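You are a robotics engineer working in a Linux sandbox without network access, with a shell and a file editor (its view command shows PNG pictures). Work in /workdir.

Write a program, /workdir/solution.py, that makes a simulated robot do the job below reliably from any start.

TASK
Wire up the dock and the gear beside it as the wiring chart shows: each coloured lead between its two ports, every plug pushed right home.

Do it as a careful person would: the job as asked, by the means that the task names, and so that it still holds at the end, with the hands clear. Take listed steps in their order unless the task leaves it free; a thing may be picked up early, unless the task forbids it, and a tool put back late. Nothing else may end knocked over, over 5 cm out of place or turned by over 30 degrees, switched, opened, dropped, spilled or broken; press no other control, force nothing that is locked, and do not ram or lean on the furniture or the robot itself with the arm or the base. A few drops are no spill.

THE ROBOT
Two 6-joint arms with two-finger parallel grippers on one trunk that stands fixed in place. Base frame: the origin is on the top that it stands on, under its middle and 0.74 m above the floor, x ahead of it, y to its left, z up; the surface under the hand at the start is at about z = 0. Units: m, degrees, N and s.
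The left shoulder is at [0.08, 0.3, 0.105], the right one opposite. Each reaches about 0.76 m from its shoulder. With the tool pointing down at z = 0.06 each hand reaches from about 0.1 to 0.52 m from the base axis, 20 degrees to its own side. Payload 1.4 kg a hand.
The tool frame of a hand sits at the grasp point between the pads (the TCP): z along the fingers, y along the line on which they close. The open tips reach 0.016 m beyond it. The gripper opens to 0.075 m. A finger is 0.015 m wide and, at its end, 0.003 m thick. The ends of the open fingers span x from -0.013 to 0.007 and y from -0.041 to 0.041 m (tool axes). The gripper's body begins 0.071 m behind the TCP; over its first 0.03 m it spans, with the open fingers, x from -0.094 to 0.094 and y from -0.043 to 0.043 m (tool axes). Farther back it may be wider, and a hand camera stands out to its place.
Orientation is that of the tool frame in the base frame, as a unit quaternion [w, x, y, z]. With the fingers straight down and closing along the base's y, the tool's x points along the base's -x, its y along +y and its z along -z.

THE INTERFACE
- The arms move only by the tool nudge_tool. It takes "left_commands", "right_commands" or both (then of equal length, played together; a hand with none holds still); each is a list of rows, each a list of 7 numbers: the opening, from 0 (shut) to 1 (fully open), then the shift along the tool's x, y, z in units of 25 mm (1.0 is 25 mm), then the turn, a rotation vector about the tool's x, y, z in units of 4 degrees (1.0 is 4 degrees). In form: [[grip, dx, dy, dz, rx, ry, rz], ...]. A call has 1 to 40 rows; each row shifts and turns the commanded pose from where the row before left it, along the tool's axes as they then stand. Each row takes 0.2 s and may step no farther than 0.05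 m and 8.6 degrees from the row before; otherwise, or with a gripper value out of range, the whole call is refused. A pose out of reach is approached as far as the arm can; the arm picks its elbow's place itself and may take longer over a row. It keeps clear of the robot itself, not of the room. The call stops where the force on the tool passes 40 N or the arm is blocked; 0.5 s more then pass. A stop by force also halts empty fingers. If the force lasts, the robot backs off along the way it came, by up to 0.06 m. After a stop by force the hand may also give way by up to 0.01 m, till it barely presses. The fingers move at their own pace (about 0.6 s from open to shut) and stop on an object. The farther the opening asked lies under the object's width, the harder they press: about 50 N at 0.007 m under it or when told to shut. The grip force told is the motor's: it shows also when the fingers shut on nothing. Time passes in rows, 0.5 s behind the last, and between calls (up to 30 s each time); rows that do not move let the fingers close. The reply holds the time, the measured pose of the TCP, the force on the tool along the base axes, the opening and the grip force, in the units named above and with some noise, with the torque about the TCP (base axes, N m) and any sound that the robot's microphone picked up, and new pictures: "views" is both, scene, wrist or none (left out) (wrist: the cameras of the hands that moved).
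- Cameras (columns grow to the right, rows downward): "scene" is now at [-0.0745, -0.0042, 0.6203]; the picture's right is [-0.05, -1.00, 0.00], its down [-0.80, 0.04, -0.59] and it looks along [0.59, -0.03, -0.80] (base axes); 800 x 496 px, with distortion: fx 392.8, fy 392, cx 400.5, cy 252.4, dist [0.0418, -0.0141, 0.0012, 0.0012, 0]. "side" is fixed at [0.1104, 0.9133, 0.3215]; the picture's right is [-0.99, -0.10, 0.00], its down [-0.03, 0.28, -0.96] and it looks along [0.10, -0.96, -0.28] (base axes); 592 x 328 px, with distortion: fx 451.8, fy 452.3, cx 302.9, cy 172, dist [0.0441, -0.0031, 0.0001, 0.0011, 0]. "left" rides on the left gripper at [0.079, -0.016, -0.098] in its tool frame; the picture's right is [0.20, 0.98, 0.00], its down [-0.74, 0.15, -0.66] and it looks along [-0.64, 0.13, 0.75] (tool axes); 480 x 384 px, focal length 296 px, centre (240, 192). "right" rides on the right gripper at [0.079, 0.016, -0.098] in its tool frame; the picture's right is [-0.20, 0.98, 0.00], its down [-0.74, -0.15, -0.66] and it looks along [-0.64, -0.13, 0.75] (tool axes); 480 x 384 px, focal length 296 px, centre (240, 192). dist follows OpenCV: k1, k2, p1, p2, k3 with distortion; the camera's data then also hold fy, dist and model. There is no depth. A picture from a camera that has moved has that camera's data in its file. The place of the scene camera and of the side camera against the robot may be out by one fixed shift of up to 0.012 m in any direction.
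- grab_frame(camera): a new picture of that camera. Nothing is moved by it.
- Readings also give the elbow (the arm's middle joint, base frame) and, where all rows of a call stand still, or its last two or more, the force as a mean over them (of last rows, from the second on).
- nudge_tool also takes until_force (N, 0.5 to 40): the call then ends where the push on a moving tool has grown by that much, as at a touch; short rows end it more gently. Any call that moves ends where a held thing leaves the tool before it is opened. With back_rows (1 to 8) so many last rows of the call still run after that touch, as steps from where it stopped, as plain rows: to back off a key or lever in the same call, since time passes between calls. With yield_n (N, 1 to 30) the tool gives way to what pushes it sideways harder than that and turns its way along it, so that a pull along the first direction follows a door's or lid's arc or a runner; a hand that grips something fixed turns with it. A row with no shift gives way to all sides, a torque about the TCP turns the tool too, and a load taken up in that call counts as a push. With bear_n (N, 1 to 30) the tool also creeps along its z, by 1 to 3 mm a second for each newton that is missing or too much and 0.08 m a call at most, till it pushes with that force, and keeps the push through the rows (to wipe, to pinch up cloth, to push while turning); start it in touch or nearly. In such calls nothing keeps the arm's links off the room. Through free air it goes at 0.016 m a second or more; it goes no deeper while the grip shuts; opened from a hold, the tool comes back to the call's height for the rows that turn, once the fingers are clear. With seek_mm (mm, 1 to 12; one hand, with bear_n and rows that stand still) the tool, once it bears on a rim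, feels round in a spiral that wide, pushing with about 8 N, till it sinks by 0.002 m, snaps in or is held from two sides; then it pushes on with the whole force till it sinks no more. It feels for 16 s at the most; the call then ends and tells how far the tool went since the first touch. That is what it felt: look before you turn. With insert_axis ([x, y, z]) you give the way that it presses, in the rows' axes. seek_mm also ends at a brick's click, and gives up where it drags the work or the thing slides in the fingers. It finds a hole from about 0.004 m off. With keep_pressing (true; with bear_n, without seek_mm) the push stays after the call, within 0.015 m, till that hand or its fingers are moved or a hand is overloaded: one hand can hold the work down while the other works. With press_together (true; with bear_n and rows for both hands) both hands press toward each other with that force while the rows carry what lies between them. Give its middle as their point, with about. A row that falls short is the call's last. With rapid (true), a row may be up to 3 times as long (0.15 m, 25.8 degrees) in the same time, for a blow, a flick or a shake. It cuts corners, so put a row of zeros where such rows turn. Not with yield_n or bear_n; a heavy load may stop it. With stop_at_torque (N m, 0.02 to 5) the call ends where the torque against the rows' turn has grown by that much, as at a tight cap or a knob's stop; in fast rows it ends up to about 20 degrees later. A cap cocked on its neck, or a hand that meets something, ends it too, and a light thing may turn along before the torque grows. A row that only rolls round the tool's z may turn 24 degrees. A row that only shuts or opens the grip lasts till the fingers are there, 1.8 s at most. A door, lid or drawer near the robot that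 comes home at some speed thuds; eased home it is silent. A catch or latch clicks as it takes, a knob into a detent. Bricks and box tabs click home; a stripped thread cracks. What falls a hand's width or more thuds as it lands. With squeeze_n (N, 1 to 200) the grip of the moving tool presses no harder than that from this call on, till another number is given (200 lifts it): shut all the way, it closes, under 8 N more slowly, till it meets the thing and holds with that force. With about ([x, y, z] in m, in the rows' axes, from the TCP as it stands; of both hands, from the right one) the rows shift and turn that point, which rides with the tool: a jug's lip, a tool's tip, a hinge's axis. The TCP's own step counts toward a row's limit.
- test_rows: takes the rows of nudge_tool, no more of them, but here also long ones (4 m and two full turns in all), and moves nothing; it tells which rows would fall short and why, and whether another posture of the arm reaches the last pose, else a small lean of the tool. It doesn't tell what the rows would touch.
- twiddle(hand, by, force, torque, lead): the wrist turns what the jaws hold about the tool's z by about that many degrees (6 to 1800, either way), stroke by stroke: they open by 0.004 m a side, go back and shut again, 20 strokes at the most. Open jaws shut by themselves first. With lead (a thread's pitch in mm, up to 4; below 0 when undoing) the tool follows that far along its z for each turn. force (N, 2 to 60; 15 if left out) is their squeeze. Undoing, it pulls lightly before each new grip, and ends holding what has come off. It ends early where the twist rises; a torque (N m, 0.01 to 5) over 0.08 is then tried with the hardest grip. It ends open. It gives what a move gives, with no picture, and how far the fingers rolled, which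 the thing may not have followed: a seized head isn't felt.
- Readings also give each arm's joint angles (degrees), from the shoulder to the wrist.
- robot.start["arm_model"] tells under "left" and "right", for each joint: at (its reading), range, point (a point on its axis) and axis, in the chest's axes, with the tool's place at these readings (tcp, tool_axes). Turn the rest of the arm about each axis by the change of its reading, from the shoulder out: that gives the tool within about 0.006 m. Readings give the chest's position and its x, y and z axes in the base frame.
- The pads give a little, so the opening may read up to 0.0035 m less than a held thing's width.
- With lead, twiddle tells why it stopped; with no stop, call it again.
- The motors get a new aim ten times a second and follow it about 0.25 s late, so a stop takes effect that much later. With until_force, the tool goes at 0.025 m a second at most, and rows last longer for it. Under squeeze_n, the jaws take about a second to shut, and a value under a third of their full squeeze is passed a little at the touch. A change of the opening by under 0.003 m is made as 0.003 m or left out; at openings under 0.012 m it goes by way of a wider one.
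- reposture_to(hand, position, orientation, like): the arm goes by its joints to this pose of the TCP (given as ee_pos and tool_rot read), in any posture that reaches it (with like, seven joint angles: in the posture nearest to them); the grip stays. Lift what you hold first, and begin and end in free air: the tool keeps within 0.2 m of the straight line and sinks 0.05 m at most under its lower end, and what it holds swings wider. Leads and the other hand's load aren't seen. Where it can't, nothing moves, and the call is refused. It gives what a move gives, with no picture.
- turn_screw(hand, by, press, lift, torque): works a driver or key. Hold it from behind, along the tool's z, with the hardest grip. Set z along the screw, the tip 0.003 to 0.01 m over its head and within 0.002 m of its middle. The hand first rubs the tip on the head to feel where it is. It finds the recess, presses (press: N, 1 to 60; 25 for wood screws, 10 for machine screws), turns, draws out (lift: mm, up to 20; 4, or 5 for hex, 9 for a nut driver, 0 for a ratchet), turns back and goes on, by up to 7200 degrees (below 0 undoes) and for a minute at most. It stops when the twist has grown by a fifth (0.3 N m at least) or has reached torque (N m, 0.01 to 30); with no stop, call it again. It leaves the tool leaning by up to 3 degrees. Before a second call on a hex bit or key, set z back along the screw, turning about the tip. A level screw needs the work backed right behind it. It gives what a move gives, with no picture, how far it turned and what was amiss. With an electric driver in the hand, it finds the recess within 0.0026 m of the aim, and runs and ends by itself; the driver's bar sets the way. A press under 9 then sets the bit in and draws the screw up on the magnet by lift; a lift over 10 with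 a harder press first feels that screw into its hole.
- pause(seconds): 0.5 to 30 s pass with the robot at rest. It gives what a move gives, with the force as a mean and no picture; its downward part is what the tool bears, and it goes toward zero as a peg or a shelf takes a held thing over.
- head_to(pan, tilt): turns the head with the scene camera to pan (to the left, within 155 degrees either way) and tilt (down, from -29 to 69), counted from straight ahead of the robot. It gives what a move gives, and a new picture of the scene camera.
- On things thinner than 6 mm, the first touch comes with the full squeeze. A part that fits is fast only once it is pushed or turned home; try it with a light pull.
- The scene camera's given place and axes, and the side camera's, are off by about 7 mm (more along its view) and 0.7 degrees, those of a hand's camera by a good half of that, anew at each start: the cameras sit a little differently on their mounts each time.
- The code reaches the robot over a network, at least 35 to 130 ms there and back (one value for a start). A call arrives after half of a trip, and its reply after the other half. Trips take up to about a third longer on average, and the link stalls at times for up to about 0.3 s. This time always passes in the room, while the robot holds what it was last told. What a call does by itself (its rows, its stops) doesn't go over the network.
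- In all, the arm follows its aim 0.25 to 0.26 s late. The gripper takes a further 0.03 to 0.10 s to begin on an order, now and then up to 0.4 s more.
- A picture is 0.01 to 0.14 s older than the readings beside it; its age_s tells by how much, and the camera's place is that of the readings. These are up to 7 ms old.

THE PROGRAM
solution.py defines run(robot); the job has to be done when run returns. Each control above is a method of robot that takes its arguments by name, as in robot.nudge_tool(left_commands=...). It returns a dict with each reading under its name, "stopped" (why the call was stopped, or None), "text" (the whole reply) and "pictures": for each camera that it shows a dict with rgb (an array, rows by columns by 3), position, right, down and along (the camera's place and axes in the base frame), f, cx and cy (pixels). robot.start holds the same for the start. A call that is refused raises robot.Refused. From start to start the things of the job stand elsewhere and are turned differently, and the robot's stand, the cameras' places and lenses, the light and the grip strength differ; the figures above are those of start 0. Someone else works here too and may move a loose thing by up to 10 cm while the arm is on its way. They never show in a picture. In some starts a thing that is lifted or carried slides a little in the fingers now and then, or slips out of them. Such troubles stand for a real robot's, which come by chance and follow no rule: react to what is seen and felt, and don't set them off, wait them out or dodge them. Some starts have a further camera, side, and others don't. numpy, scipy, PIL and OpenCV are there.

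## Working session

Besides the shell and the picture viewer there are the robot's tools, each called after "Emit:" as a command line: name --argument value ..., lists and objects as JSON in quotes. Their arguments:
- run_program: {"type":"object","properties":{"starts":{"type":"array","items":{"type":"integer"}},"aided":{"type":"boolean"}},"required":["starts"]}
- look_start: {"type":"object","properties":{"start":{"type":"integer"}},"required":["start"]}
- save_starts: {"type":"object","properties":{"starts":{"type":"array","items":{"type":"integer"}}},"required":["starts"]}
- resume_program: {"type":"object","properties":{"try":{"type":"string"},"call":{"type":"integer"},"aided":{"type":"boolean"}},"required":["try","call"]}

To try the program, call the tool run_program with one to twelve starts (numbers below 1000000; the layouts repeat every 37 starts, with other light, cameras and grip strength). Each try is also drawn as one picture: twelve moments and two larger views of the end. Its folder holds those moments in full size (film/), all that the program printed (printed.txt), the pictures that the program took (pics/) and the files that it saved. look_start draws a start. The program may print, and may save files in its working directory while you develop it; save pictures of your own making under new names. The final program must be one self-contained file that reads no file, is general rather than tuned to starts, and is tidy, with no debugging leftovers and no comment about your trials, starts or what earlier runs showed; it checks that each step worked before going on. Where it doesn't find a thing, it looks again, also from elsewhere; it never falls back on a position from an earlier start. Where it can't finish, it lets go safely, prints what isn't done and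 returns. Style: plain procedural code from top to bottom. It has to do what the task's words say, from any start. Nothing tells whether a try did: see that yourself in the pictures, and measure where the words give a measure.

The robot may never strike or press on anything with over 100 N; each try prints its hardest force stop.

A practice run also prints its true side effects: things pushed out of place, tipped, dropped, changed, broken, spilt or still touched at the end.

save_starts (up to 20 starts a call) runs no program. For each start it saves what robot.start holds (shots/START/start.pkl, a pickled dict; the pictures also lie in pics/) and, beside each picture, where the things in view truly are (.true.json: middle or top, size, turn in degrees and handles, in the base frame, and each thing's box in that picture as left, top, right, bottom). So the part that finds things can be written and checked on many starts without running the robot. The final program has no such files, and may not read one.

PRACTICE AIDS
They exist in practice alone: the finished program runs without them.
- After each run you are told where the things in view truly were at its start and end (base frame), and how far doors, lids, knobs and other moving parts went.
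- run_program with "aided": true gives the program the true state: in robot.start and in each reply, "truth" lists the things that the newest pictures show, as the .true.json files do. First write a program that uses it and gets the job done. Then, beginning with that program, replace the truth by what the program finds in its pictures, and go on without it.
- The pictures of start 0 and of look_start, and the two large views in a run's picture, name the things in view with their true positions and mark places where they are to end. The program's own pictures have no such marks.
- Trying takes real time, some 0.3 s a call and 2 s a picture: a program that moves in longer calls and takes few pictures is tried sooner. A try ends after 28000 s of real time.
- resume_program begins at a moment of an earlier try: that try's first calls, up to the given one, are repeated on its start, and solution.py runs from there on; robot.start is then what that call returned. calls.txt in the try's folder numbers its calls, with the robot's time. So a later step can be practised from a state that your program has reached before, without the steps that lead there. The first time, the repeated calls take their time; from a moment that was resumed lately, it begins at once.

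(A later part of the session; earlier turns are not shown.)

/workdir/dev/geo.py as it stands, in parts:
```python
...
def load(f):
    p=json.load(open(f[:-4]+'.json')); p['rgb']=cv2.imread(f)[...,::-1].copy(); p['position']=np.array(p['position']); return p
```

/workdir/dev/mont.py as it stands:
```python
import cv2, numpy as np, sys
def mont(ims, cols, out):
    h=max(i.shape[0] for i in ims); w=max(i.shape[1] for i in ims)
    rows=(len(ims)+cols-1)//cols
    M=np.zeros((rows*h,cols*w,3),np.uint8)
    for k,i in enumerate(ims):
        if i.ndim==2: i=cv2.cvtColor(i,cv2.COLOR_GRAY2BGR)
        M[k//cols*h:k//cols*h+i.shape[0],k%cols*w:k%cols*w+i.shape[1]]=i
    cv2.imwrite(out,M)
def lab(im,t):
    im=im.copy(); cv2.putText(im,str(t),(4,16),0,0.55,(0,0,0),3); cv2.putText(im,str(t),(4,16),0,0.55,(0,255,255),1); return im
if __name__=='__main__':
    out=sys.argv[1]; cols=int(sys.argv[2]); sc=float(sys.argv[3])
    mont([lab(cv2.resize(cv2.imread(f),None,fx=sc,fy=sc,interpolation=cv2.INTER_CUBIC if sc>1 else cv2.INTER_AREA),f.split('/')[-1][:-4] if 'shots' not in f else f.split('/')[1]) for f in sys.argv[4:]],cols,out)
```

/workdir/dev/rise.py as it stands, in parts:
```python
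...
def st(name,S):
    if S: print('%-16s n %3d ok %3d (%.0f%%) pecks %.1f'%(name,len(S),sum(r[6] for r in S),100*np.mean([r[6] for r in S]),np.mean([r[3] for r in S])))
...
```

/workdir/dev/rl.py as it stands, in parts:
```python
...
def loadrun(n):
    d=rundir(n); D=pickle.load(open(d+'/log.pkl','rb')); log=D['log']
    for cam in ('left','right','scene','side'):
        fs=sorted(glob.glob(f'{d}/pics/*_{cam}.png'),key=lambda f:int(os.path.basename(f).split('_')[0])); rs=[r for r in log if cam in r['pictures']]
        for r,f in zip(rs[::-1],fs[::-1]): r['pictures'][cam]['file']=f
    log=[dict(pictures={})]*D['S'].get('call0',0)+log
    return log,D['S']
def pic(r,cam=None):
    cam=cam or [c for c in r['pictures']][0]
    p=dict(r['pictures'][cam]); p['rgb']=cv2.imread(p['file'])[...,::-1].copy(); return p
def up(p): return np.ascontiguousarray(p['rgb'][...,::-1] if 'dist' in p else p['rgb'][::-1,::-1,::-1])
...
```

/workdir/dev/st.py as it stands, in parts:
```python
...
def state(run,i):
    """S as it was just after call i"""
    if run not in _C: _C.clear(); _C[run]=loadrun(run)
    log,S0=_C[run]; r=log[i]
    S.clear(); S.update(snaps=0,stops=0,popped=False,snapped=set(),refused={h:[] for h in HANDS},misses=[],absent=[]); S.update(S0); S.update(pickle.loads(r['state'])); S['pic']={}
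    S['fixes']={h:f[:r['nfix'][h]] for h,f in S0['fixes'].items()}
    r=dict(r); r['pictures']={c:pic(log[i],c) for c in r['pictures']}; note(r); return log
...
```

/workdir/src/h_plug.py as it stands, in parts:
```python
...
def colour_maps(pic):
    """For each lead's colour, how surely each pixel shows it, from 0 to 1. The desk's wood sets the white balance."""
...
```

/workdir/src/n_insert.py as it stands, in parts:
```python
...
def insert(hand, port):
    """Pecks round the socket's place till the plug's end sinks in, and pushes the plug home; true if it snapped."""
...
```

Emit:
resume_program --try "runs/053_start126" --call 883 --aided true

```text
start 126: the program crashed; ended at 1335 s after 76 calls; force stops 0; side effects: none; picture: runs/055_start126/film.png
truly, at the start (base frame, m): green lead middle [0.439, 0.176, 0.024]; green plug middle [0.376, 0.295, 0.006], turned 32.0 degrees; green plug middle [0.425, 0.316, 0.006], turned 32.0 degrees; blue lead middle [0.372, 0.245, 0.003]; blue plug middle [0.341, 0.389, 0.006], turned 2.0 degrees; blue plug middle [0.393, 0.383, 0.006], turned 2.0 degrees; red lead middle [0.316, -0.158, 0.003]; red plug middle [0.366, -0.021, 0.006], turned -30.0 degrees; red plug middle [0.407, -0.054, 0.006], turned -30.0 degrees; yellow lead middle [0.194, -0.185, 0.004]; yellow plug middle [0.208, -0.039, 0.007], turned -15.0 degrees; yellow plug middle [0.256, -0.06, 0.007], turned -15.0 degrees; black lead middle [0.173, -0.333, 0.003]; black plug middle [0.163, -0.187, 0.007], turned -6.0 degrees; black plug middle [0.213, -0.2, 0.007], turned -6.0 degrees; purple lead middle [0.357, -0.377, 0.003]
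truly, at the end (base frame, m): green lead middle [0.329, 0.208, 0.013]; green plug middle [0.458, 0.345, 0.03], turned -90.0 degrees; green plug middle [0.457, 0.115, 0.03], turned -33.0 degrees; blue lead middle [0.321, 0.158, 0.014]; blue plug middle [0.455, 0.225, 0.03], turned -90.0 degrees; blue plug middle [0.455, 0.065, 0.03], turned -91.0 degrees; red lead middle [0.33, -0.102, 0.012]; red plug middle [0.455, 0.015, 0.03], turned -90.0 degrees; red plug middle [0.455, -0.167, 0.03], turned -90.0 degrees; yellow lead middle [0.321, -0.217, 0.013]; yellow plug middle [0.234, -0.246, 0.011], turned 132.0 degrees; yellow plug middle [0.457, -0.252, 0.03], turned -89.0 degrees; black lead middle [0.284, -0.326, 0.01]; black plug middle [0.333, -0.222, 0.009], turned -162.0 degrees; black plug middle [0.456, -0.396, 0.03], turned -90.0 degrees; purple lead middle [0.32, -0.389, 0.013]
Traceback (most recent call last):
  File "solution.py", line 2047, in run
    say('PROBE', desc(plug['P']), truth_pose('yellow', size))
                      ~~~~^^^^^
TypeError: 'NoneType' object is not subscriptable
```

Emit:
resume_program --try "runs/053_start111" --call 942 --aided true

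```text
start 111: the program ran to its end; ended at 1664 s after 130 calls; force stops 0; side effects: none; picture: runs/056_start111/film.png
truly, at the start (base frame, m): green lead middle [0.418, 0.267, 0.003]; green plug middle [0.342, 0.387, 0.006], turned 33.0 degrees; green plug middle [0.39, 0.409, 0.006], turned 33.0 degrees; blue lead middle [0.259, 0.239, 0.003]; blue plug middle [0.212, 0.378, 0.006], turned 9.0 degrees; blue plug middle [0.265, 0.378, 0.006], turned 9.0 degrees; red lead middle [0.388, -0.039, 0.003]; red plug middle [0.404, 0.066, 0.006], turned 24.0 degrees; red plug middle [0.455, 0.08, 0.006], turned 24.0 degrees; yellow lead middle [0.232, -0.033, 0.003]; yellow plug middle [0.203, 0.113, 0.007], turned 1.0 degrees; yellow plug middle [0.255, 0.106, 0.007], turned 1.0 degrees; black lead middle [0.309, -0.342, 0.004]; black plug middle [0.233, -0.213, 0.007], turned 18.0 degrees; black plug middle [0.288, -0.207, 0.007], turned 24.0 degrees; purple lead middle [0.337, -0.264, 0.003]
truly, at the end (base frame, m): green lead middle [0.338, 0.328, 0.014]; green plug middle [0.458, 0.445, 0.03], turned -90.0 degrees; green plug middle [0.458, 0.215, 0.03], turned -90.0 degrees; blue lead middle [0.323, 0.234, 0.011]; blue plug middle [0.455, 0.325, 0.03], turned -90.0 degrees; blue plug middle [0.455, 0.165, 0.029], turned -90.0 degrees; red lead middle [0.329, 0.052, 0.012]; red plug middle [0.455, 0.114, 0.03], turned -86.0 degrees; red plug middle [0.455, -0.067, 0.03], turned -90.0 degrees; yellow lead middle [0.326, 0.084, 0.012]; yellow plug middle [0.457, 0.065, 0.03], turned -90.0 degrees; yellow plug middle [0.344, 0.075, 0.01], turned 109.0 degrees; black lead middle [0.34, -0.144, 0.014]; black plug middle [0.455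, 0.015, 0.03], turned -89.0 degrees; black plug middle [0.456, -0.296, 0.03], turned -90.0 degrees; purple lead middle [0.319, -0.278, 0.011]
```

```bash
cd /workdir; for r in 055_start126 056_start111; do grep -E "PROBE|TIP|LOST" runs/$r/dbg.txt | cut -c1-150; done; rm -f v/a.png; python3 - <<'E'
import sys; sys.path.insert(0,'/workdir/dev')
from rl import *
import re
ims=[]
for run,d in (('55_126','055_start126'),('56_111','056_start111')):
    log=loadrun(run)[0]
    L=[int(l.split()[0]) for l in open('runs/%s/dbg.txt'%d) if 'PROBE' in l]
    c0=int(open('runs/%s/dbg.txt'%d).readline().split()[0])
    P=[i for i,r in enumerate(log) if r['pictures'] and pic(r)['rgb'].shape[1]<500]
    ims+=[lab(cv2.resize(up(pic(log[i])),None,fx=.66,fy=.66,interpolation=cv2.INTER_AREA),run+':'+str(i)) for i in P]
print(len(ims)); mont(ims[:42],6,'/workdir/v/a.png')
E
```

```text
832 PROBE [ -35.5 -101.3    7. ] yaw 27.8 pitch 0.0 roll 0.0 ([-51, -106, 8], 90)
839 TIP -0.12 0.06 0 True 0.0131
842 PROBE [ -97.6 -221.5    7. ] yaw -63.8 pitch 0.0 roll 0.0 ([-105, -210, 8], 87)
849 TIP -0.12 -0.06 0 True 0.015
852 PROBE [ -87.6 -324.8    7. ] yaw -47.8 pitch 0.0 roll 0.0 ([-100, -313, 10], 90)
859 TIP -0.12 -0.15 0 True 0.0152
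863 PROBE [-120.3 -390.4    7. ] yaw -53.8 pitch 0.0 roll 0.0 ([-128, -378, 10], 90)
870 TIP -0.2 -0.1 -60 True 0.0193
873 PROBE [-179.3 -375.1    7. ] yaw -85.5 pitch 0.0 roll 0.0 ([-181, -358, 12], 99)
880 TIP -0.25 0 -90 True 0.0193
883 PROBE [-244.  -272.5    7. ] yaw -139.5 pitch 0.0 roll 0.0 ([-237, -263, 11], 90)
885 LOST [-237, -263, 11]
913 PROBE [-137. -173.    7.] yaw -37.3 pitch 0.0 roll 0.0 ([-154, -174, 9], 90)
920 TIP -0.12 0.06 0 True 0.0132
925 PROBE [-166.9  -65.7    7. ] yaw -28.7 pitch 0.0 roll 0.0 ([-185, -73, 10], 80)
932 TIP -0.12 -0.06 0 True 0.0132
935 PROBE [-100.  -111.2    7. ] yaw 9.8 pitch 0.0 roll 0.0 ([-124, -125, 14], 78)
942 TIP -0.12 -0.15 0 True 0.0132
946 PROBE [-110.3 -198.2    7. ] yaw 5.5 pitch 0.0 roll 0.0 ([-130, -212, 10], 79)
953 TIP -0.2 -0.1 -60 True 0.0132
956 PROBE [-194.1 -163.1    7. ] yaw -57.6 pitch 0.0 roll 0.0 ([-207, -161, 10], 81)
963 TIP -0.25 0 -90 True 0.0132
966 PROBE [-248.   -60.8    7. ] yaw -91.6 pitch 0.0 roll 0.0 ([-255, -56, 9], 85)
973 TIP -0.25 0 0 True 0.0132
976 PROBE [-246.1  -61.3    7. ] yaw -52.6 pitch 0.0 roll 0.0 ([-261, -60, 10], 79)
983 TIP -0.25 0 90 True 0.0132
986 PROBE [-241.6  -55.1    7. ] yaw 35.7 pitch 0.0 roll 0.0 ([-256, -74, 9], 89)
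993 TIP -0.2 0.1 60 True 0.0132
996 PROBE [-204.7   45.     7. ] yaw 13.0 pitch 0.0 roll 0.0 ([-223, 27, 11], 95)
1003 TIP -0.12 0.15 0 True 0.0132
1006 PROBE [-109.2  116.9    7. ] yaw 13.4 pitch 0.0 roll 0.0 ([-125, 100, 9], 84)
1013 TIP -0.12 0.06 0 True 0.013
1016 PROBE [-116.2   12.6    7. ] yaw -27.7 pitch 0.0 roll 0.0 ([-130, 3, 9], 87)
1023 TIP -0.12 0.06 -60 True 0.013
1026 PROBE [-114.7   15.     7. ] yaw -54.7 pitch 0.0 roll 0.0 ([-131, 6, 13], 92)
1033 TIP -0.12 0.0 -90 True 0.0132
1036 PROBE [-120.6  -54.     7. ] yaw -72.0 pitch 0.0 roll 0.0 ([-130, -51, 10], 80)
1037 PROBE ([-130, -51, 10], 80)
29
```

View /workdir/v/a.png

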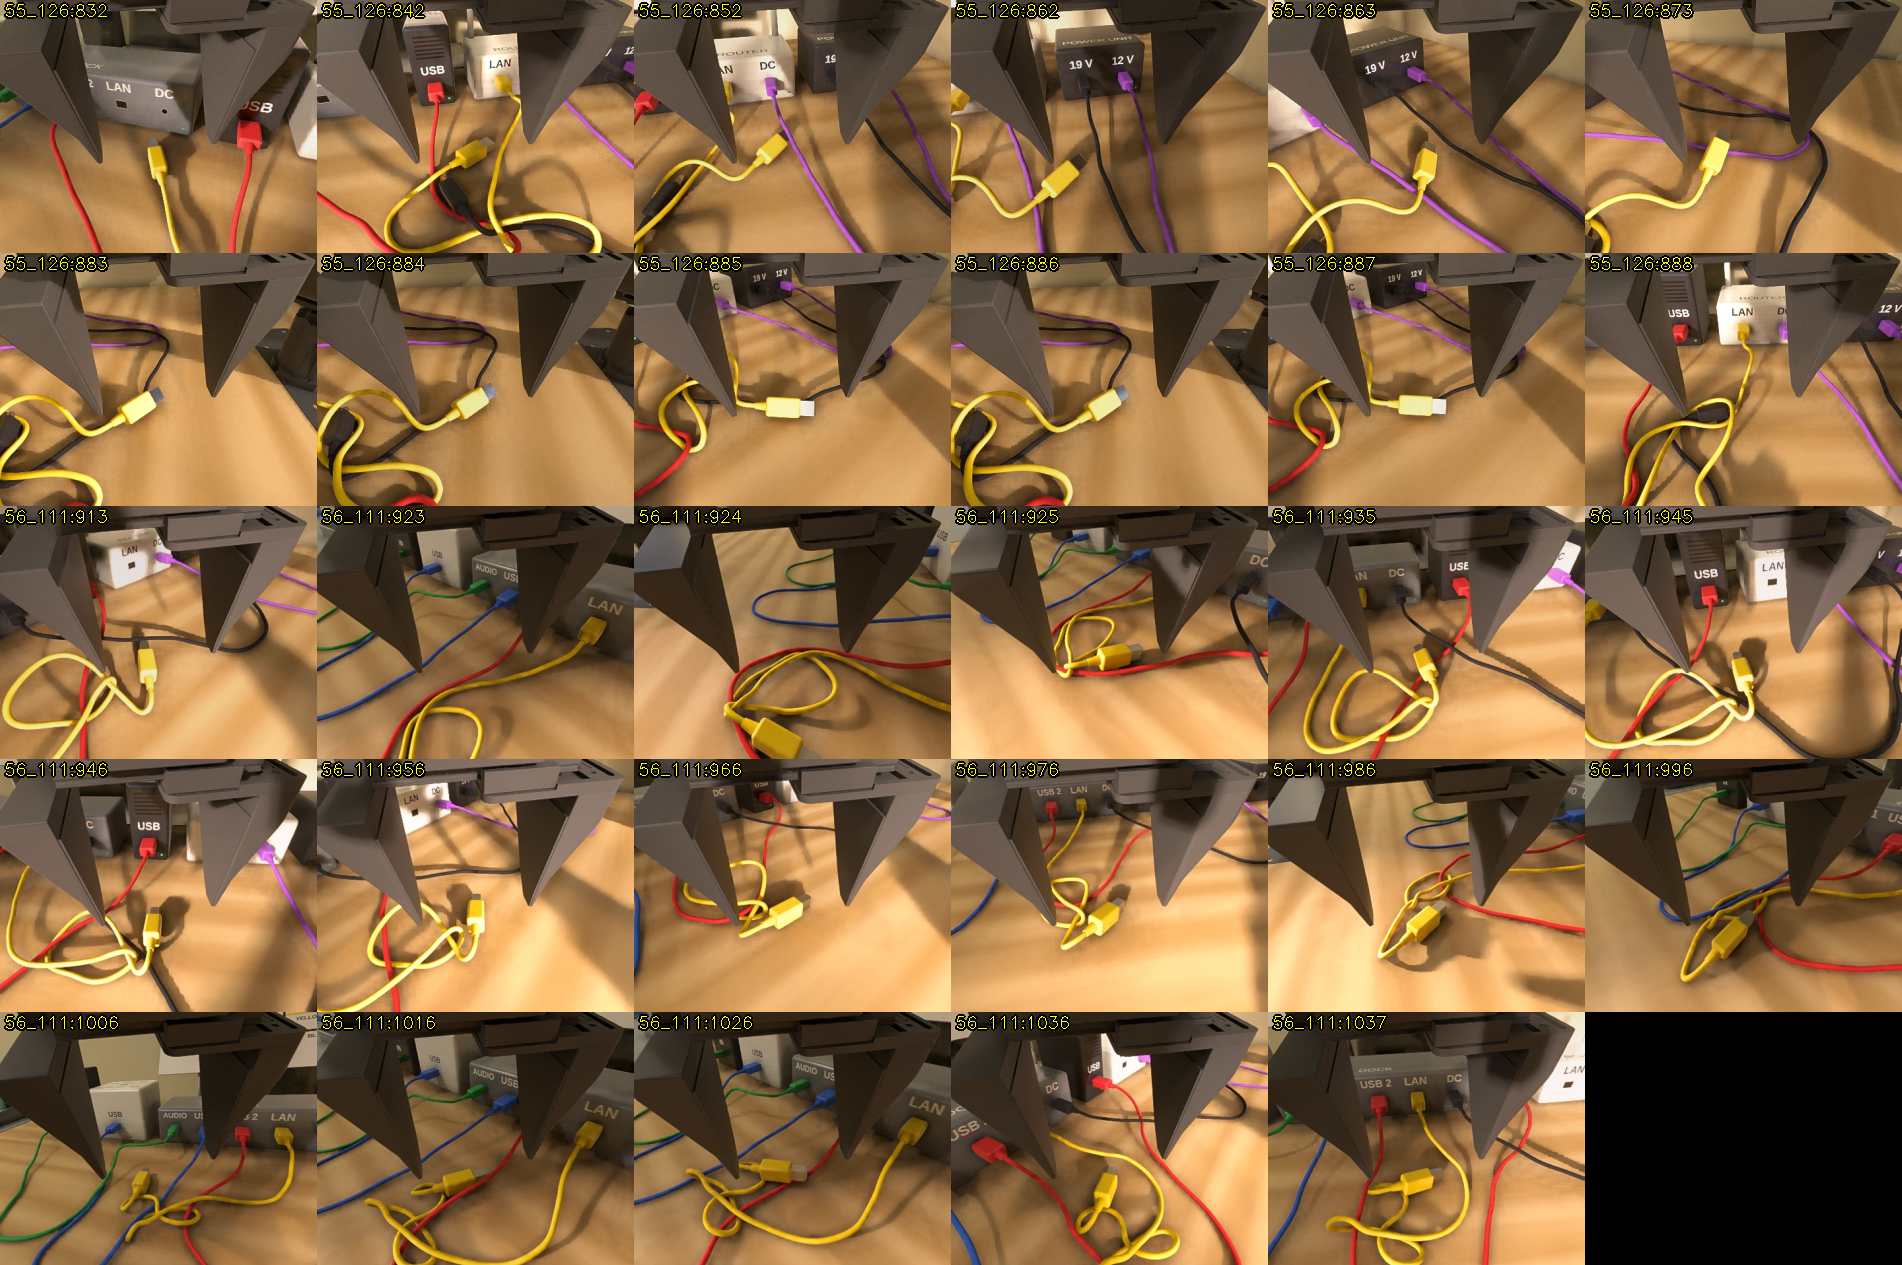

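```bash
cd /workdir; cat dev/q6.py dev/q7.py; rm -f v/a.png; python3 dev/q7.py 53_111:412:yellow:-91:-268 53_111:414:yellow:-91:-268 53_111:690:yellow:-92:-272 53_111:851:yellow:-160:-196 53_111:858:yellow:-180:-229 53_111:975:yellow:-139:-225 53_111:1378:yellow:-75:-225 53_111:1050:yellow:-108:-221 2>&1 | cut -c1-200
```

```text
exec(open('/workdir/dev/st.py').read())
ims=[]
for a in sys.argv[1:]:
    run,i,col=a.split(':'); i=int(i); log=state(run,i)
    while 'scene' not in log[i]['pictures']: i-=1
    state(run,i); v=scene_view(); m=colour_maps(v['pic'])[col]
    F=find_plugs(v,col); print(a,i,[(desc(p['P'])[:32],round(float(p['sure']),2)) for p in F])
    im=up(v['pic']).copy(); mm=np.uint8(np.dstack([m*255,m*255,np.maximum(m*255,v['hidden']*90)]))
    for p in F: draw_plug(im,v['pic'],v['C'],p['P'],plug_size(col))
    ims+=[lab(im[100:,40:760].copy(),a),mm[100:,40:760].copy()]
mont(ims,2,'/workdir/v/a.png')
exec(open('/workdir/dev/st.py').read())
ims=[]
for a in sys.argv[1:]:
    run,i,col,x,y=a.split(':'); i=int(i); log=state(run,i)
    while not log[i]['pictures']: i-=1
    state(run,i); h=list(log[i]['pictures'])[0]; v=hand_view(h,np.array([float(x),float(y),0]),.12); m=colour_maps(v['pic'])[col]
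    F=find_plugs(v,col); print(a,i,[(desc(p['P'])[:32],round(float(p['sure']),2)) for p in F])
    im=up(v['pic']).copy(); mm=np.uint8(np.dstack([m*255,m*255*~v['hidden'],np.maximum(m*255,v['hidden']*90)]))[::-1,::-1].copy()
    for p in F: draw_plug(im,v['pic'],v['C'],p['P'],plug_size(col))
    ims+=[lab(im,a),mm]
mont(ims,4,'/workdir/v/a.png')
53_111:412:yellow:-91:-268 412 []
53_111:414:yellow:-91:-268 414 []
53_111:690:yellow:-92:-272 690 []
53_111:851:yellow:-160:-196 851 []
53_111:858:yellow:-180:-229 858 []
Traceback (most recent call last):
  File "/workdir/dev/q7.py", line 6, in <module>
    state(run,i); h=list(log[i]['pictures'])[0]; v=hand_view(h,np.array([float(x),float(y),0]),.12); m=colour_maps(v['pic'])[col]
                                                   ~~~~~~~~~^^^^^^^^^^^^^^^^^^^^^^^^^^^^^^^^^^^^^^^
  File "<string>", line 1173, in hand_view
  File "<string>", line 330, in camera
KeyError: 'scene'
```

View /workdir/v/a.png

```text
The path /workdir/v/a.png does not exist. Please provide a valid path.
```

```bash
cd /workdir; rm -f v/a.png; python3 dev/q7.py 53_111:412:yellow:-.091:-.268 53_111:414:yellow:-.091:-.268 53_111:690:yellow:-.092:-.272 53_111:851:yellow:-.160:-.196 53_111:859:yellow:-.180:-.229 53_111:977:yellow:-.139:-.225 53_111:1379:yellow:-.075:-.225 53_111:1052:yellow:-.108:-.221 2>&1 | cut -c1-200
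```

```text
53_111:412:yellow:-.091:-.268 412 [('[ -85.9 -269.7    7. ] yaw -5.6 ', 0.44)]
53_111:414:yellow:-.091:-.268 414 [('[ -85.7 -266.     7. ] yaw -0.2 ', 0.49)]
53_111:690:yellow:-.092:-.272 690 []
53_111:851:yellow:-.160:-.196 851 []
53_111:859:yellow:-.180:-.229 859 []
53_111:977:yellow:-.139:-.225 977 []
53_111:1379:yellow:-.075:-.225 1379 [('[ -66.3 -217.7    7. ] yaw 22.4 ', 0.39)]
53_111:1052:yellow:-.108:-.221 1052 []
```

View /workdir/v/a.png

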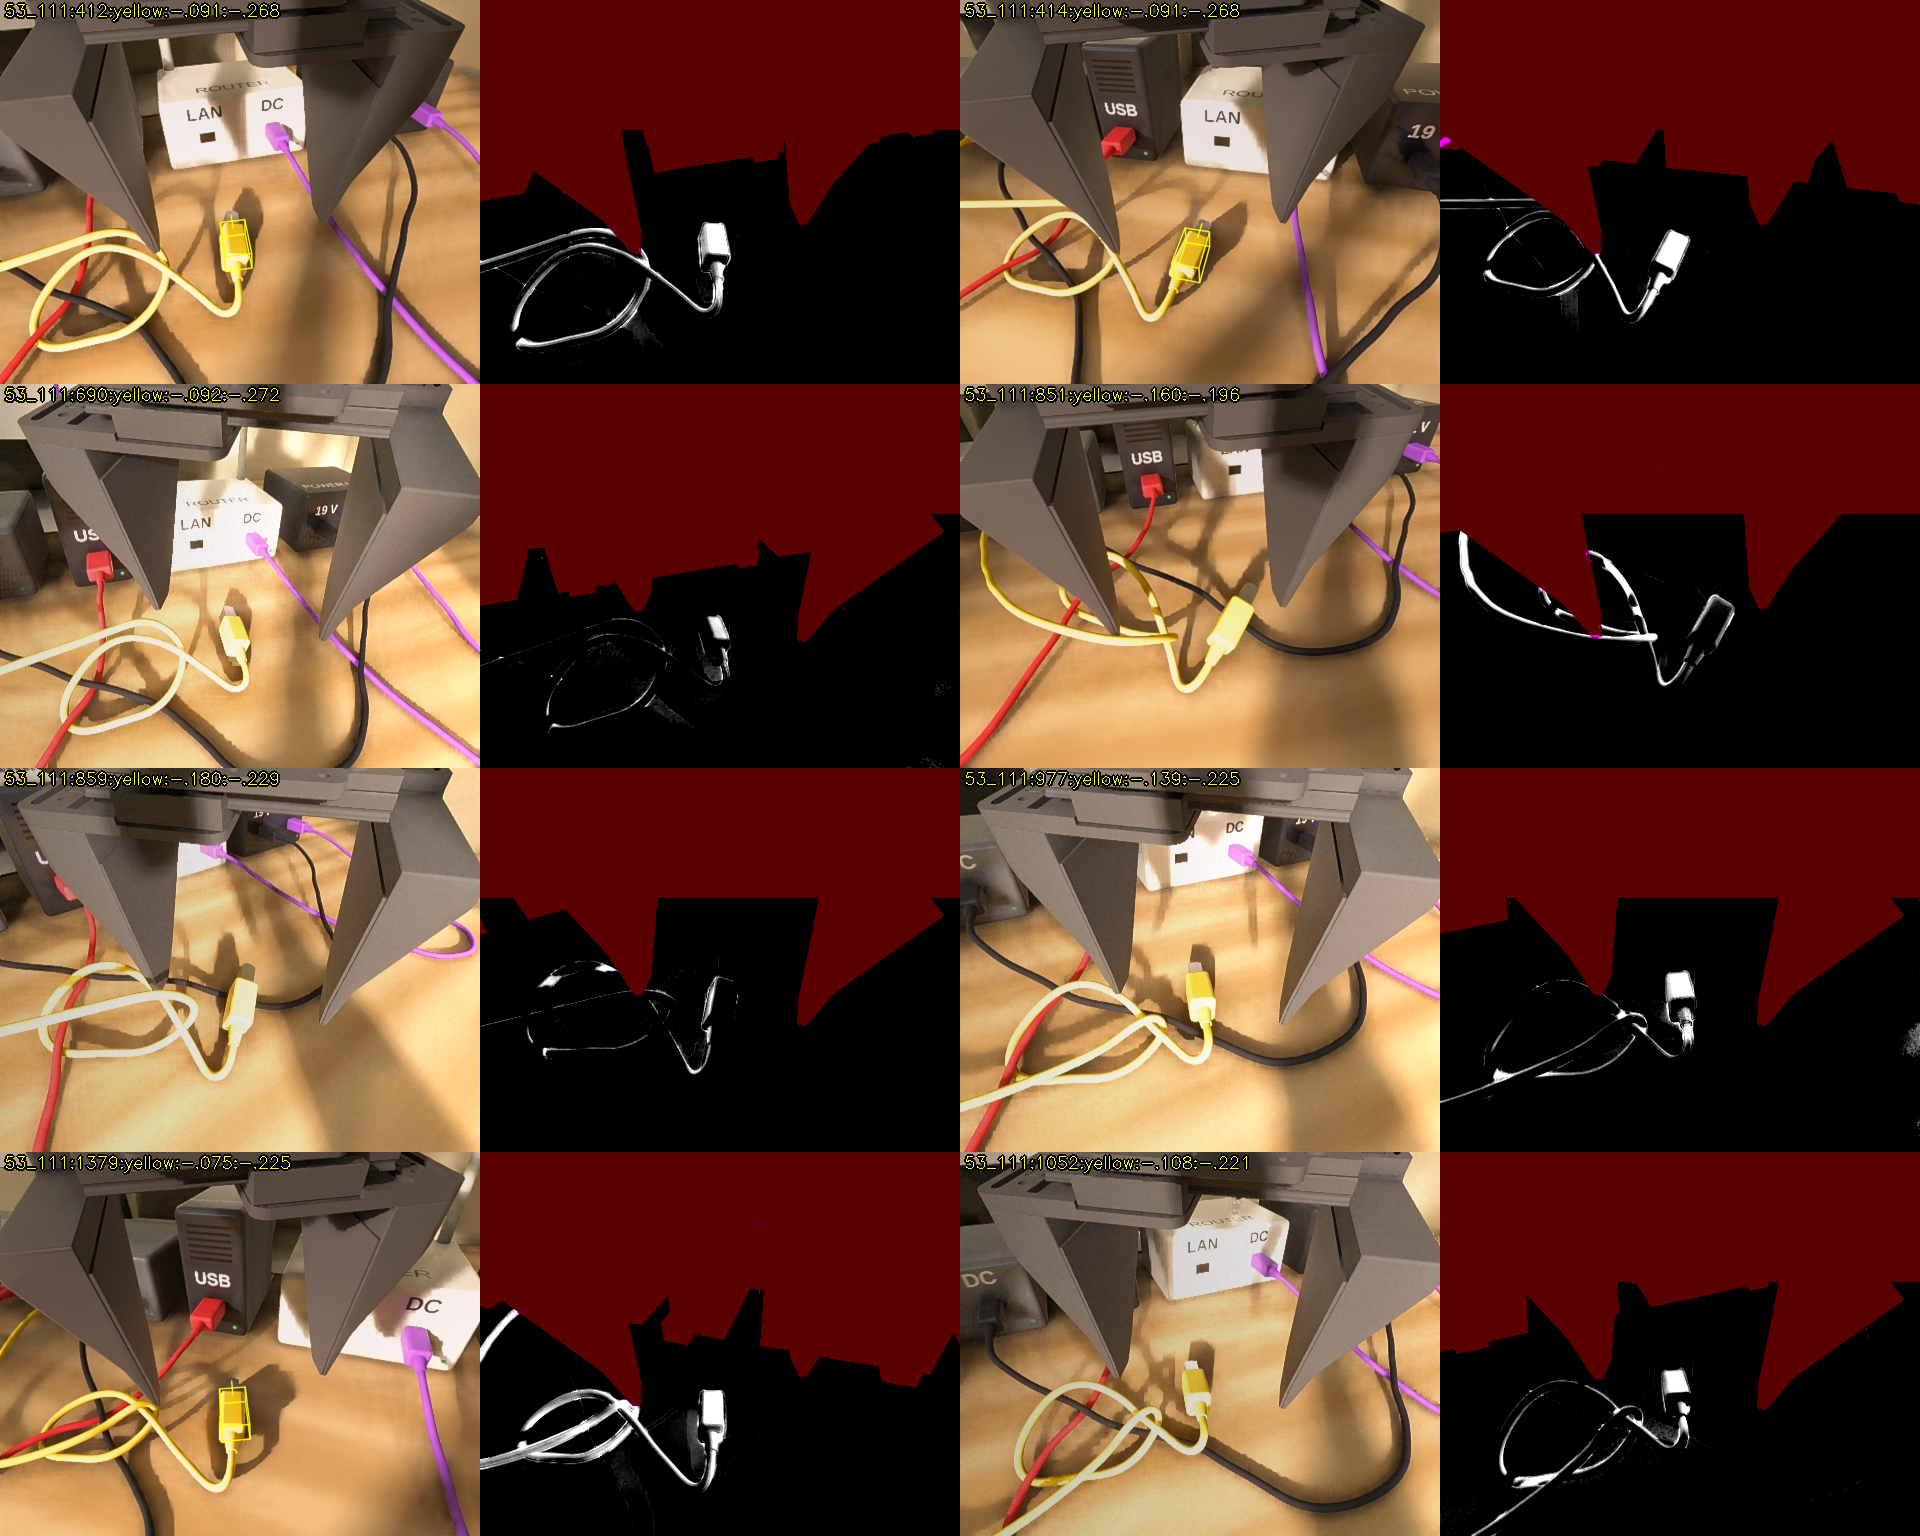

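```bash
cd /workdir; cat > dev/q18.py <<'E'
exec(open('/workdir/dev/st.py').read())
log=state('53_111',690)
def px(i,pts):
    im=up(pic(log[i])) 
    return [tuple(int(v) for v in im[y-1:y+2,x-1:x+2].reshape(-1,3).mean(0)) for x,y in pts]
for i,Y,W in ((690,[(234,628-384),(238,645-384),(100,632-384),(180,670-384),(215,672-384)],[(150,720-384),(440,720-384),(460,650-384),(280,660-384),(60,750-384),(330,700-384)]),
  (859,[(240,995-768),(232,1015-768),(120,995-768),(190,1010-768)],[(200,1130-768),(100,1100-768),(290,1040-768),(30,1130-768)]),
  (977,[(1200-960,985-768),(1200-960,1000-768),(1080-960,1030-768),(1180-960,1060-768)],[(1430-960,1040-768),(1200-960,1130-768),(1100-960,1130-768),(1380-960,1130-768)]),
  (851,[(1235-960,615-384),(1215-960,650-384),(1100-960,634-384)],[(1100-960,730-384),(1400-960,700-384)])):
    p=pic(log[i]); rgb=p['rgb'].astype(float); r,g,b=rgb[::4,::4].reshape(-1,3).T
    wood=(r>g)&(g>b)&(r-b>.3*r)&(r-b<.68*r)&(g>.6*r)&(r>70)&(r<250)
    print(i,'desk',np.median(np.c_[r,g,b][wood],0),'max',rgb.reshape(-1,3).max(0),'\n Y',px(i,Y),'\n W',px(i,W))
E
python3 dev/q18.py; ls dev; sed -n 1,30p dev/rise.py
```

```text
690 desk [202. 152.  93.] max [255. 255. 255.] 
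 Y [(98, 230, 245), (216, 243, 246), (171, 218, 235), (214, 239, 242), (120, 193, 231)] 
 W [(90, 156, 214), (119, 185, 239), (115, 193, 252), (107, 168, 220), (52, 94, 136), (111, 175, 231)]
859 desk [201. 154.  95.] max [255. 250. 255.] 
 Y [(188, 228, 231), (199, 229, 231), (91, 157, 197), (133, 182, 200)] 
 W [(131, 193, 230), (125, 186, 218), (88, 142, 187), (108, 164, 207)]
977 desk [205. 156.  96.] max [255. 255. 255.] 
 Y [(63, 212, 246), (222, 246, 249), (60, 106, 150), (114, 174, 221)] 
 W [(172, 242, 254), (165, 225, 249), (129, 200, 239), (64, 113, 154)]
851 desk [191. 140.  84.] max [255. 244. 234.] 
 Y [(155, 237, 245), (184, 239, 246), (66, 158, 195)] 
 W [(112, 180, 238), (66, 116, 162)]
ba.pkl
ba.py
base.py
bh.py
bk.py
bk2.py
body.py
cal1.py
cal2.py
cal3.pkl
cal3.py
cal4.py
cal5.py
cal6.pkl
cal6.py
cal7.py
callno.py
ch.py
ch2.py
chart2.py
cl.py
cl2.py
det1.py
det2.py
ed.py
exp.py
feel.py
fing.pkl
fing.py
fing2.py
fl.py
geo.py
gp.py
heads.py
ins.py
jl.py
kin.py
lay.py
mate.py
mont.py
ov1.py
ov2.py
ov3.py
park.py
pf1.py
pf2.py
pk.py
pk2.py
plan1.py
plot.py
probe.py
pu.py
q1.py
q10.py
q11.py
q12.py
q13.py
q14.py
q15.py
q16.py
q17.py
q18.py
q2.py
q3.py
q4.py
q5.py
q6.py
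q7.py
q8.py
q9.py
reach.py
rise.pkl
rise.py
rl.py
roll.py
rowloc.py
rows.pkl
rr.py
sc.py
sc1.py
sc2.py
sc3.py
sc4.py
seat.py
seatset.pkl
seatset.py
st.py
stiff.py
stiff2.py
tk.py
tq.py
two.py
wm.py
y1.py
yset.pkl
yset.py
zoom.py
import glob,re,sys,numpy as np
R=[]
for f in sorted(glob.glob('/workdir/runs/%s_*/dbg.txt'%sys.argv[1])):
    cur=None
    for l in open(f):
        w=l.split()
        if w[1]=='rear_rise':
            v=list(map(float,re.findall(r'\[([-\d\. e]+)\]',l)[0].split())); cur=[None if w[5]=='None' else float(w[5])*1000,v[2],v[0],0,w[3],f[14:26]+':'+w[0]]
        elif w[1]=='peck' and cur: cur[3]+=1
        elif w[1]=='plug_in' and cur: R.append(cur+[w[6]=='True', int(w[0])-int(cur[5].split(':')[1])]); cur=None
def st(name,S):
    if S: print('%-16s n %3d ok %3d (%.0f%%) pecks %.1f'%(name,len(S),sum(r[6] for r in S),100*np.mean([r[6] for r in S]),np.mean([r[3] for r in S])))
R=[r for r in R if r[7]>0]
st('None',[r for r in R if r[0] is None])
for a,b in ((-9,-2),(-2,-1),(-1,0),(0,1),(1,2),(2,3),(3,4),(4,9)): st('rise %d..%d'%(a,b),[r for r in R if r[0] is not None and a<=r[0]<b])
for a,b in ((0,8),(8,10),(10,12),(12,13),(13,14),(14,16),(16,30)): st('height %d..%d'%(a,b),[r for r in R if a<=r[1]<b])
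print([(r[5],r[4],r[1],r[6],r[3]) for r in R if r[0] is None])
```

```bash
cd /workdir; cat dev/y1.py | head -60; cat dev/st.py; cat dev/rl.py; ls -la dev/yset.pkl; nproc; du -sh runs
```

```text
exec(open('/workdir/dev/st.py').read())
D,S['wiring']=pickle.load(open('/workdir/dev/yset.pkl','rb')); rows=[]
for e in D:
    v=e['view']; p=v['pic']; P=e['P']; rgb=p['rgb']
    top=project(p,v['C'],apply(P,[(x,y,.007) for x in np.arange(-.022,-.005,.002) for y in (-.004,0,.004)]))
    ring=project(p,v['C'],apply(middle(P)[None]*0+0 if 0 else P,[(-.014+.035*np.cos(a),.035*np.sin(a),-.007) for a in np.arange(0,6.28,.1)]))
    g=lambda q:np.array([sample(rgb[...,k].copy(),q) for k in range(3)]).T.astype(float)
    t=np.median(g(top),0); w=g(ring); w=w[w.sum(1)>0]; w=np.median(w,0)
    tint=lambda c:(min(c[:2])-c[2])/(c.max()+12)
    rows.append((tint(t)-tint(w),e['tag'],e['scene'],t,w,round(tint(t),2),round(tint(w),2),e['sure']))
rows.sort(key=lambda r:r[0])
for r in rows[:28]+rows[28::12]: print('%.2f'%r[0],*r[1:])
import sys; sys.path.insert(0,'/workdir/dev')
from rl import *
exec(lib())
import time
np.set_printoptions(precision=4, suppress=True, linewidth=170)
_C={}
def state(run,i):
    """S as it was just after call i"""
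    if run not in _C: _C.clear(); _C[run]=loadrun(run)
    log,S0=_C[run]; r=log[i]
    S.clear(); S.update(snaps=0,stops=0,popped=False,snapped=set(),refused={h:[] for h in HANDS},misses=[],absent=[]); S.update(S0); S.update(pickle.loads(r['state'])); S['pic']={}
    S['fixes']={h:f[:r['nfix'][h]] for h,f in S0['fixes'].items()}
    r=dict(r); r['pictures']={c:pic(log[i],c) for c in r['pictures']}; note(r); return log
def scene_view():
    p=S['pic']['scene']; C=S['base']@camera_read(p)
    return make_view(p, C, solid_mask(p, C, HANDS), (S['base'][0, 3] + .04, WALL_Y), (.1, .65), .002)
def desc(P):
    R = P[:3, :3]; return '%s yaw %.1f pitch %.1f roll %.1f' % ((P[:3, 3] * 1000).round(1), heading(R[:, 0]), np.degrees(np.arcsin(R[2, 0])), np.degrees(np.arcsin(R[2, 1])))
def draw_plug(im,p,C,P,size,col=(0,255,255),k=1):
    c=project(p,C,apply(P,CORNERS*np.array(size[:3])/2-[size[0]/2,0,0])); f=lambda q:tuple(np.int32(((q if 'dist' in p else np.array([479,383])-q)+.5)*k*16))
    for i in range(8):
        for j in (1,2,4):
            if i&j==0: cv2.line(im,f(c[i]),f(c[i|j]),col,1,cv2.LINE_AA,4)
    t=project(p,C,apply(P,[[0,0,0],[size[3],0,0]])); cv2.line(im,f(t[0]),f(t[1]),col,1,cv2.LINE_AA,4)
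def robot_allows(hand,q): return True
import glob,pickle,cv2,numpy as np,sys,os
sys.path.insert(0,'/workdir/dev')
from mont import *
def rundir(n):
    n=str(n)
    return f"/workdir/runs/{int(n.split('_')[0]):03d}_start{n.split('_')[1]}" if '_' in n else sorted(glob.glob(f'/workdir/runs/{int(n):03d}_*'))[0]
def loadrun(n):
    d=rundir(n); D=pickle.load(open(d+'/log.pkl','rb')); log=D['log']
    for cam in ('left','right','scene','side'):
        fs=sorted(glob.glob(f'{d}/pics/*_{cam}.png'),key=lambda f:int(os.path.basename(f).split('_')[0])); rs=[r for r in log if cam in r['pictures']]
        for r,f in zip(rs[::-1],fs[::-1]): r['pictures'][cam]['file']=f
    log=[dict(pictures={})]*D['S'].get('call0',0)+log
    return log,D['S']
def pic(r,cam=None):
    cam=cam or [c for c in r['pictures']][0]
    p=dict(r['pictures'][cam]); p['rgb']=cv2.imread(p['file'])[...,::-1].copy(); return p
def up(p): return np.ascontiguousarray(p['rgb'][...,::-1] if 'dist' in p else p['rgb'][::-1,::-1,::-1])
def lib():
    return ''.join(open(f).read() for f in sorted(glob.glob('/workdir/src/[a-w]_*.py')))
if __name__=='__main__':
    # run cols scale [crop=x0,y0,x1,y1] idx...
    log,_=loadrun(sys.argv[1]); cols=int(sys.argv[2]); sc=float(sys.argv[3]); a=sys.argv[4:]; crop=None
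    if a[0].startswith('crop='): crop=list(map(int,a[0][5:].split(','))); a=a[1:]
    idx=[]
    for t in a: idx+=list(range(int(t.split('-')[0]),int(t.split('-')[-1])+1))
    ims=[]
    for i in idx:
        if i>=len(log): continue
        for c in log[i]['pictures']:
            im=up(pic(log[i],c))
            if crop and c in('left','right'): im=im[crop[1]:crop[3],crop[0]:crop[2]]
            k=sc*.6 if c=='scene' and len(idx)>4 and any(cc!='scene' for j in idx if j<len(log) for cc in log[j]['pictures']) else sc
            ims.append(lab(cv2.resize(im,None,fx=k,fy=k,interpolation=cv2.INTER_CUBIC if k>1 else cv2.INTER_AREA),f'{i} {c[0]}'))
    mont(ims,cols,'/workdir/v/a.png'); print(len(ims))
-rw-r--r-- 1 agent agent 240998108 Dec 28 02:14 dev/yset.pkl
2
5.6G	runs
```

```bash
cd /workdir; cat > dev/y2.py <<'E'
exec(open('/workdir/dev/st.py').read())
# bright hand pictures
out=[]
for d in sorted(glob.glob('/workdir/runs/05[0-3]_*')+glob.glob('/workdir/runs/04[89]_*')):
    fs=sorted(glob.glob(d+'/pics/*_right.png')+glob.glob(d+'/pics/*_left.png'))
    for f in fs[::3]:
        im=cv2.imread(f); a=im[:190]
        out.append((f,float(((a[...,1]>215)&(a[...,1].astype(int)-a[...,0]>25)).mean())))
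pickle.dump(out,open('/workdir/dev/bright.pkl','wb'))
print(len(out),np.percentile([o[1] for o in out],[50,80,90,95,99]))
E
python3 dev/y2.py
cat > dev/y3.py <<'E'
exec(open('/workdir/dev/st.py').read())
out=pickle.load(open('/workdir/dev/bright.pkl','rb'))
def pale(rgb):
    r,g,b=np.moveaxis(cv2.GaussianBlur(np.float32(rgb),(0,0),.7),2,0)
    hue=(g-b)/(np.maximum(r-b,0)+4)
    around=cv2.medianBlur(np.uint8(np.clip(hue,0,1)*255),61)/255
    return np.clip(np.minimum(hue-np.maximum(.76,around+.12),(g-190)/200)/.16+.5,0,1)*np.clip((g-b-12)/10,0,1)
if __name__=='__main__':
    sel={}
    for f,s in sorted(out,key=lambda o:-o[1]): sel.setdefault(f.split('/')[3][4:],[]).append(f)
    fs=[v[k] for v in list(sel.values())[:10] for k in (0,4)][int(sys.argv[1]):][:20]
    ims=[]
    for f in fs:
        rgb=cv2.imread(f)[...,::-1].copy(); p=dict(rgb=rgb); m=colour_maps(p)['yellow']; n=pale(rgb)
        ims+=[lab(cv2.resize(up(p),None,fx=.66,fy=.66,interpolation=cv2.INTER_AREA),f[14:]),cv2.resize(np.uint8(np.dstack([m,m,np.maximum(m,n)])*255)[::-1,::-1],None,fx=.66,fy=.66,interpolation=cv2.INTER_AREA)]
    mont(ims,6,'/workdir/v/a.png')
E
rm -f v/a.png; python3 dev/y3.py 0
```

```text
2427 [0.     0.0113 0.0427 0.1304 0.411 ]
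```

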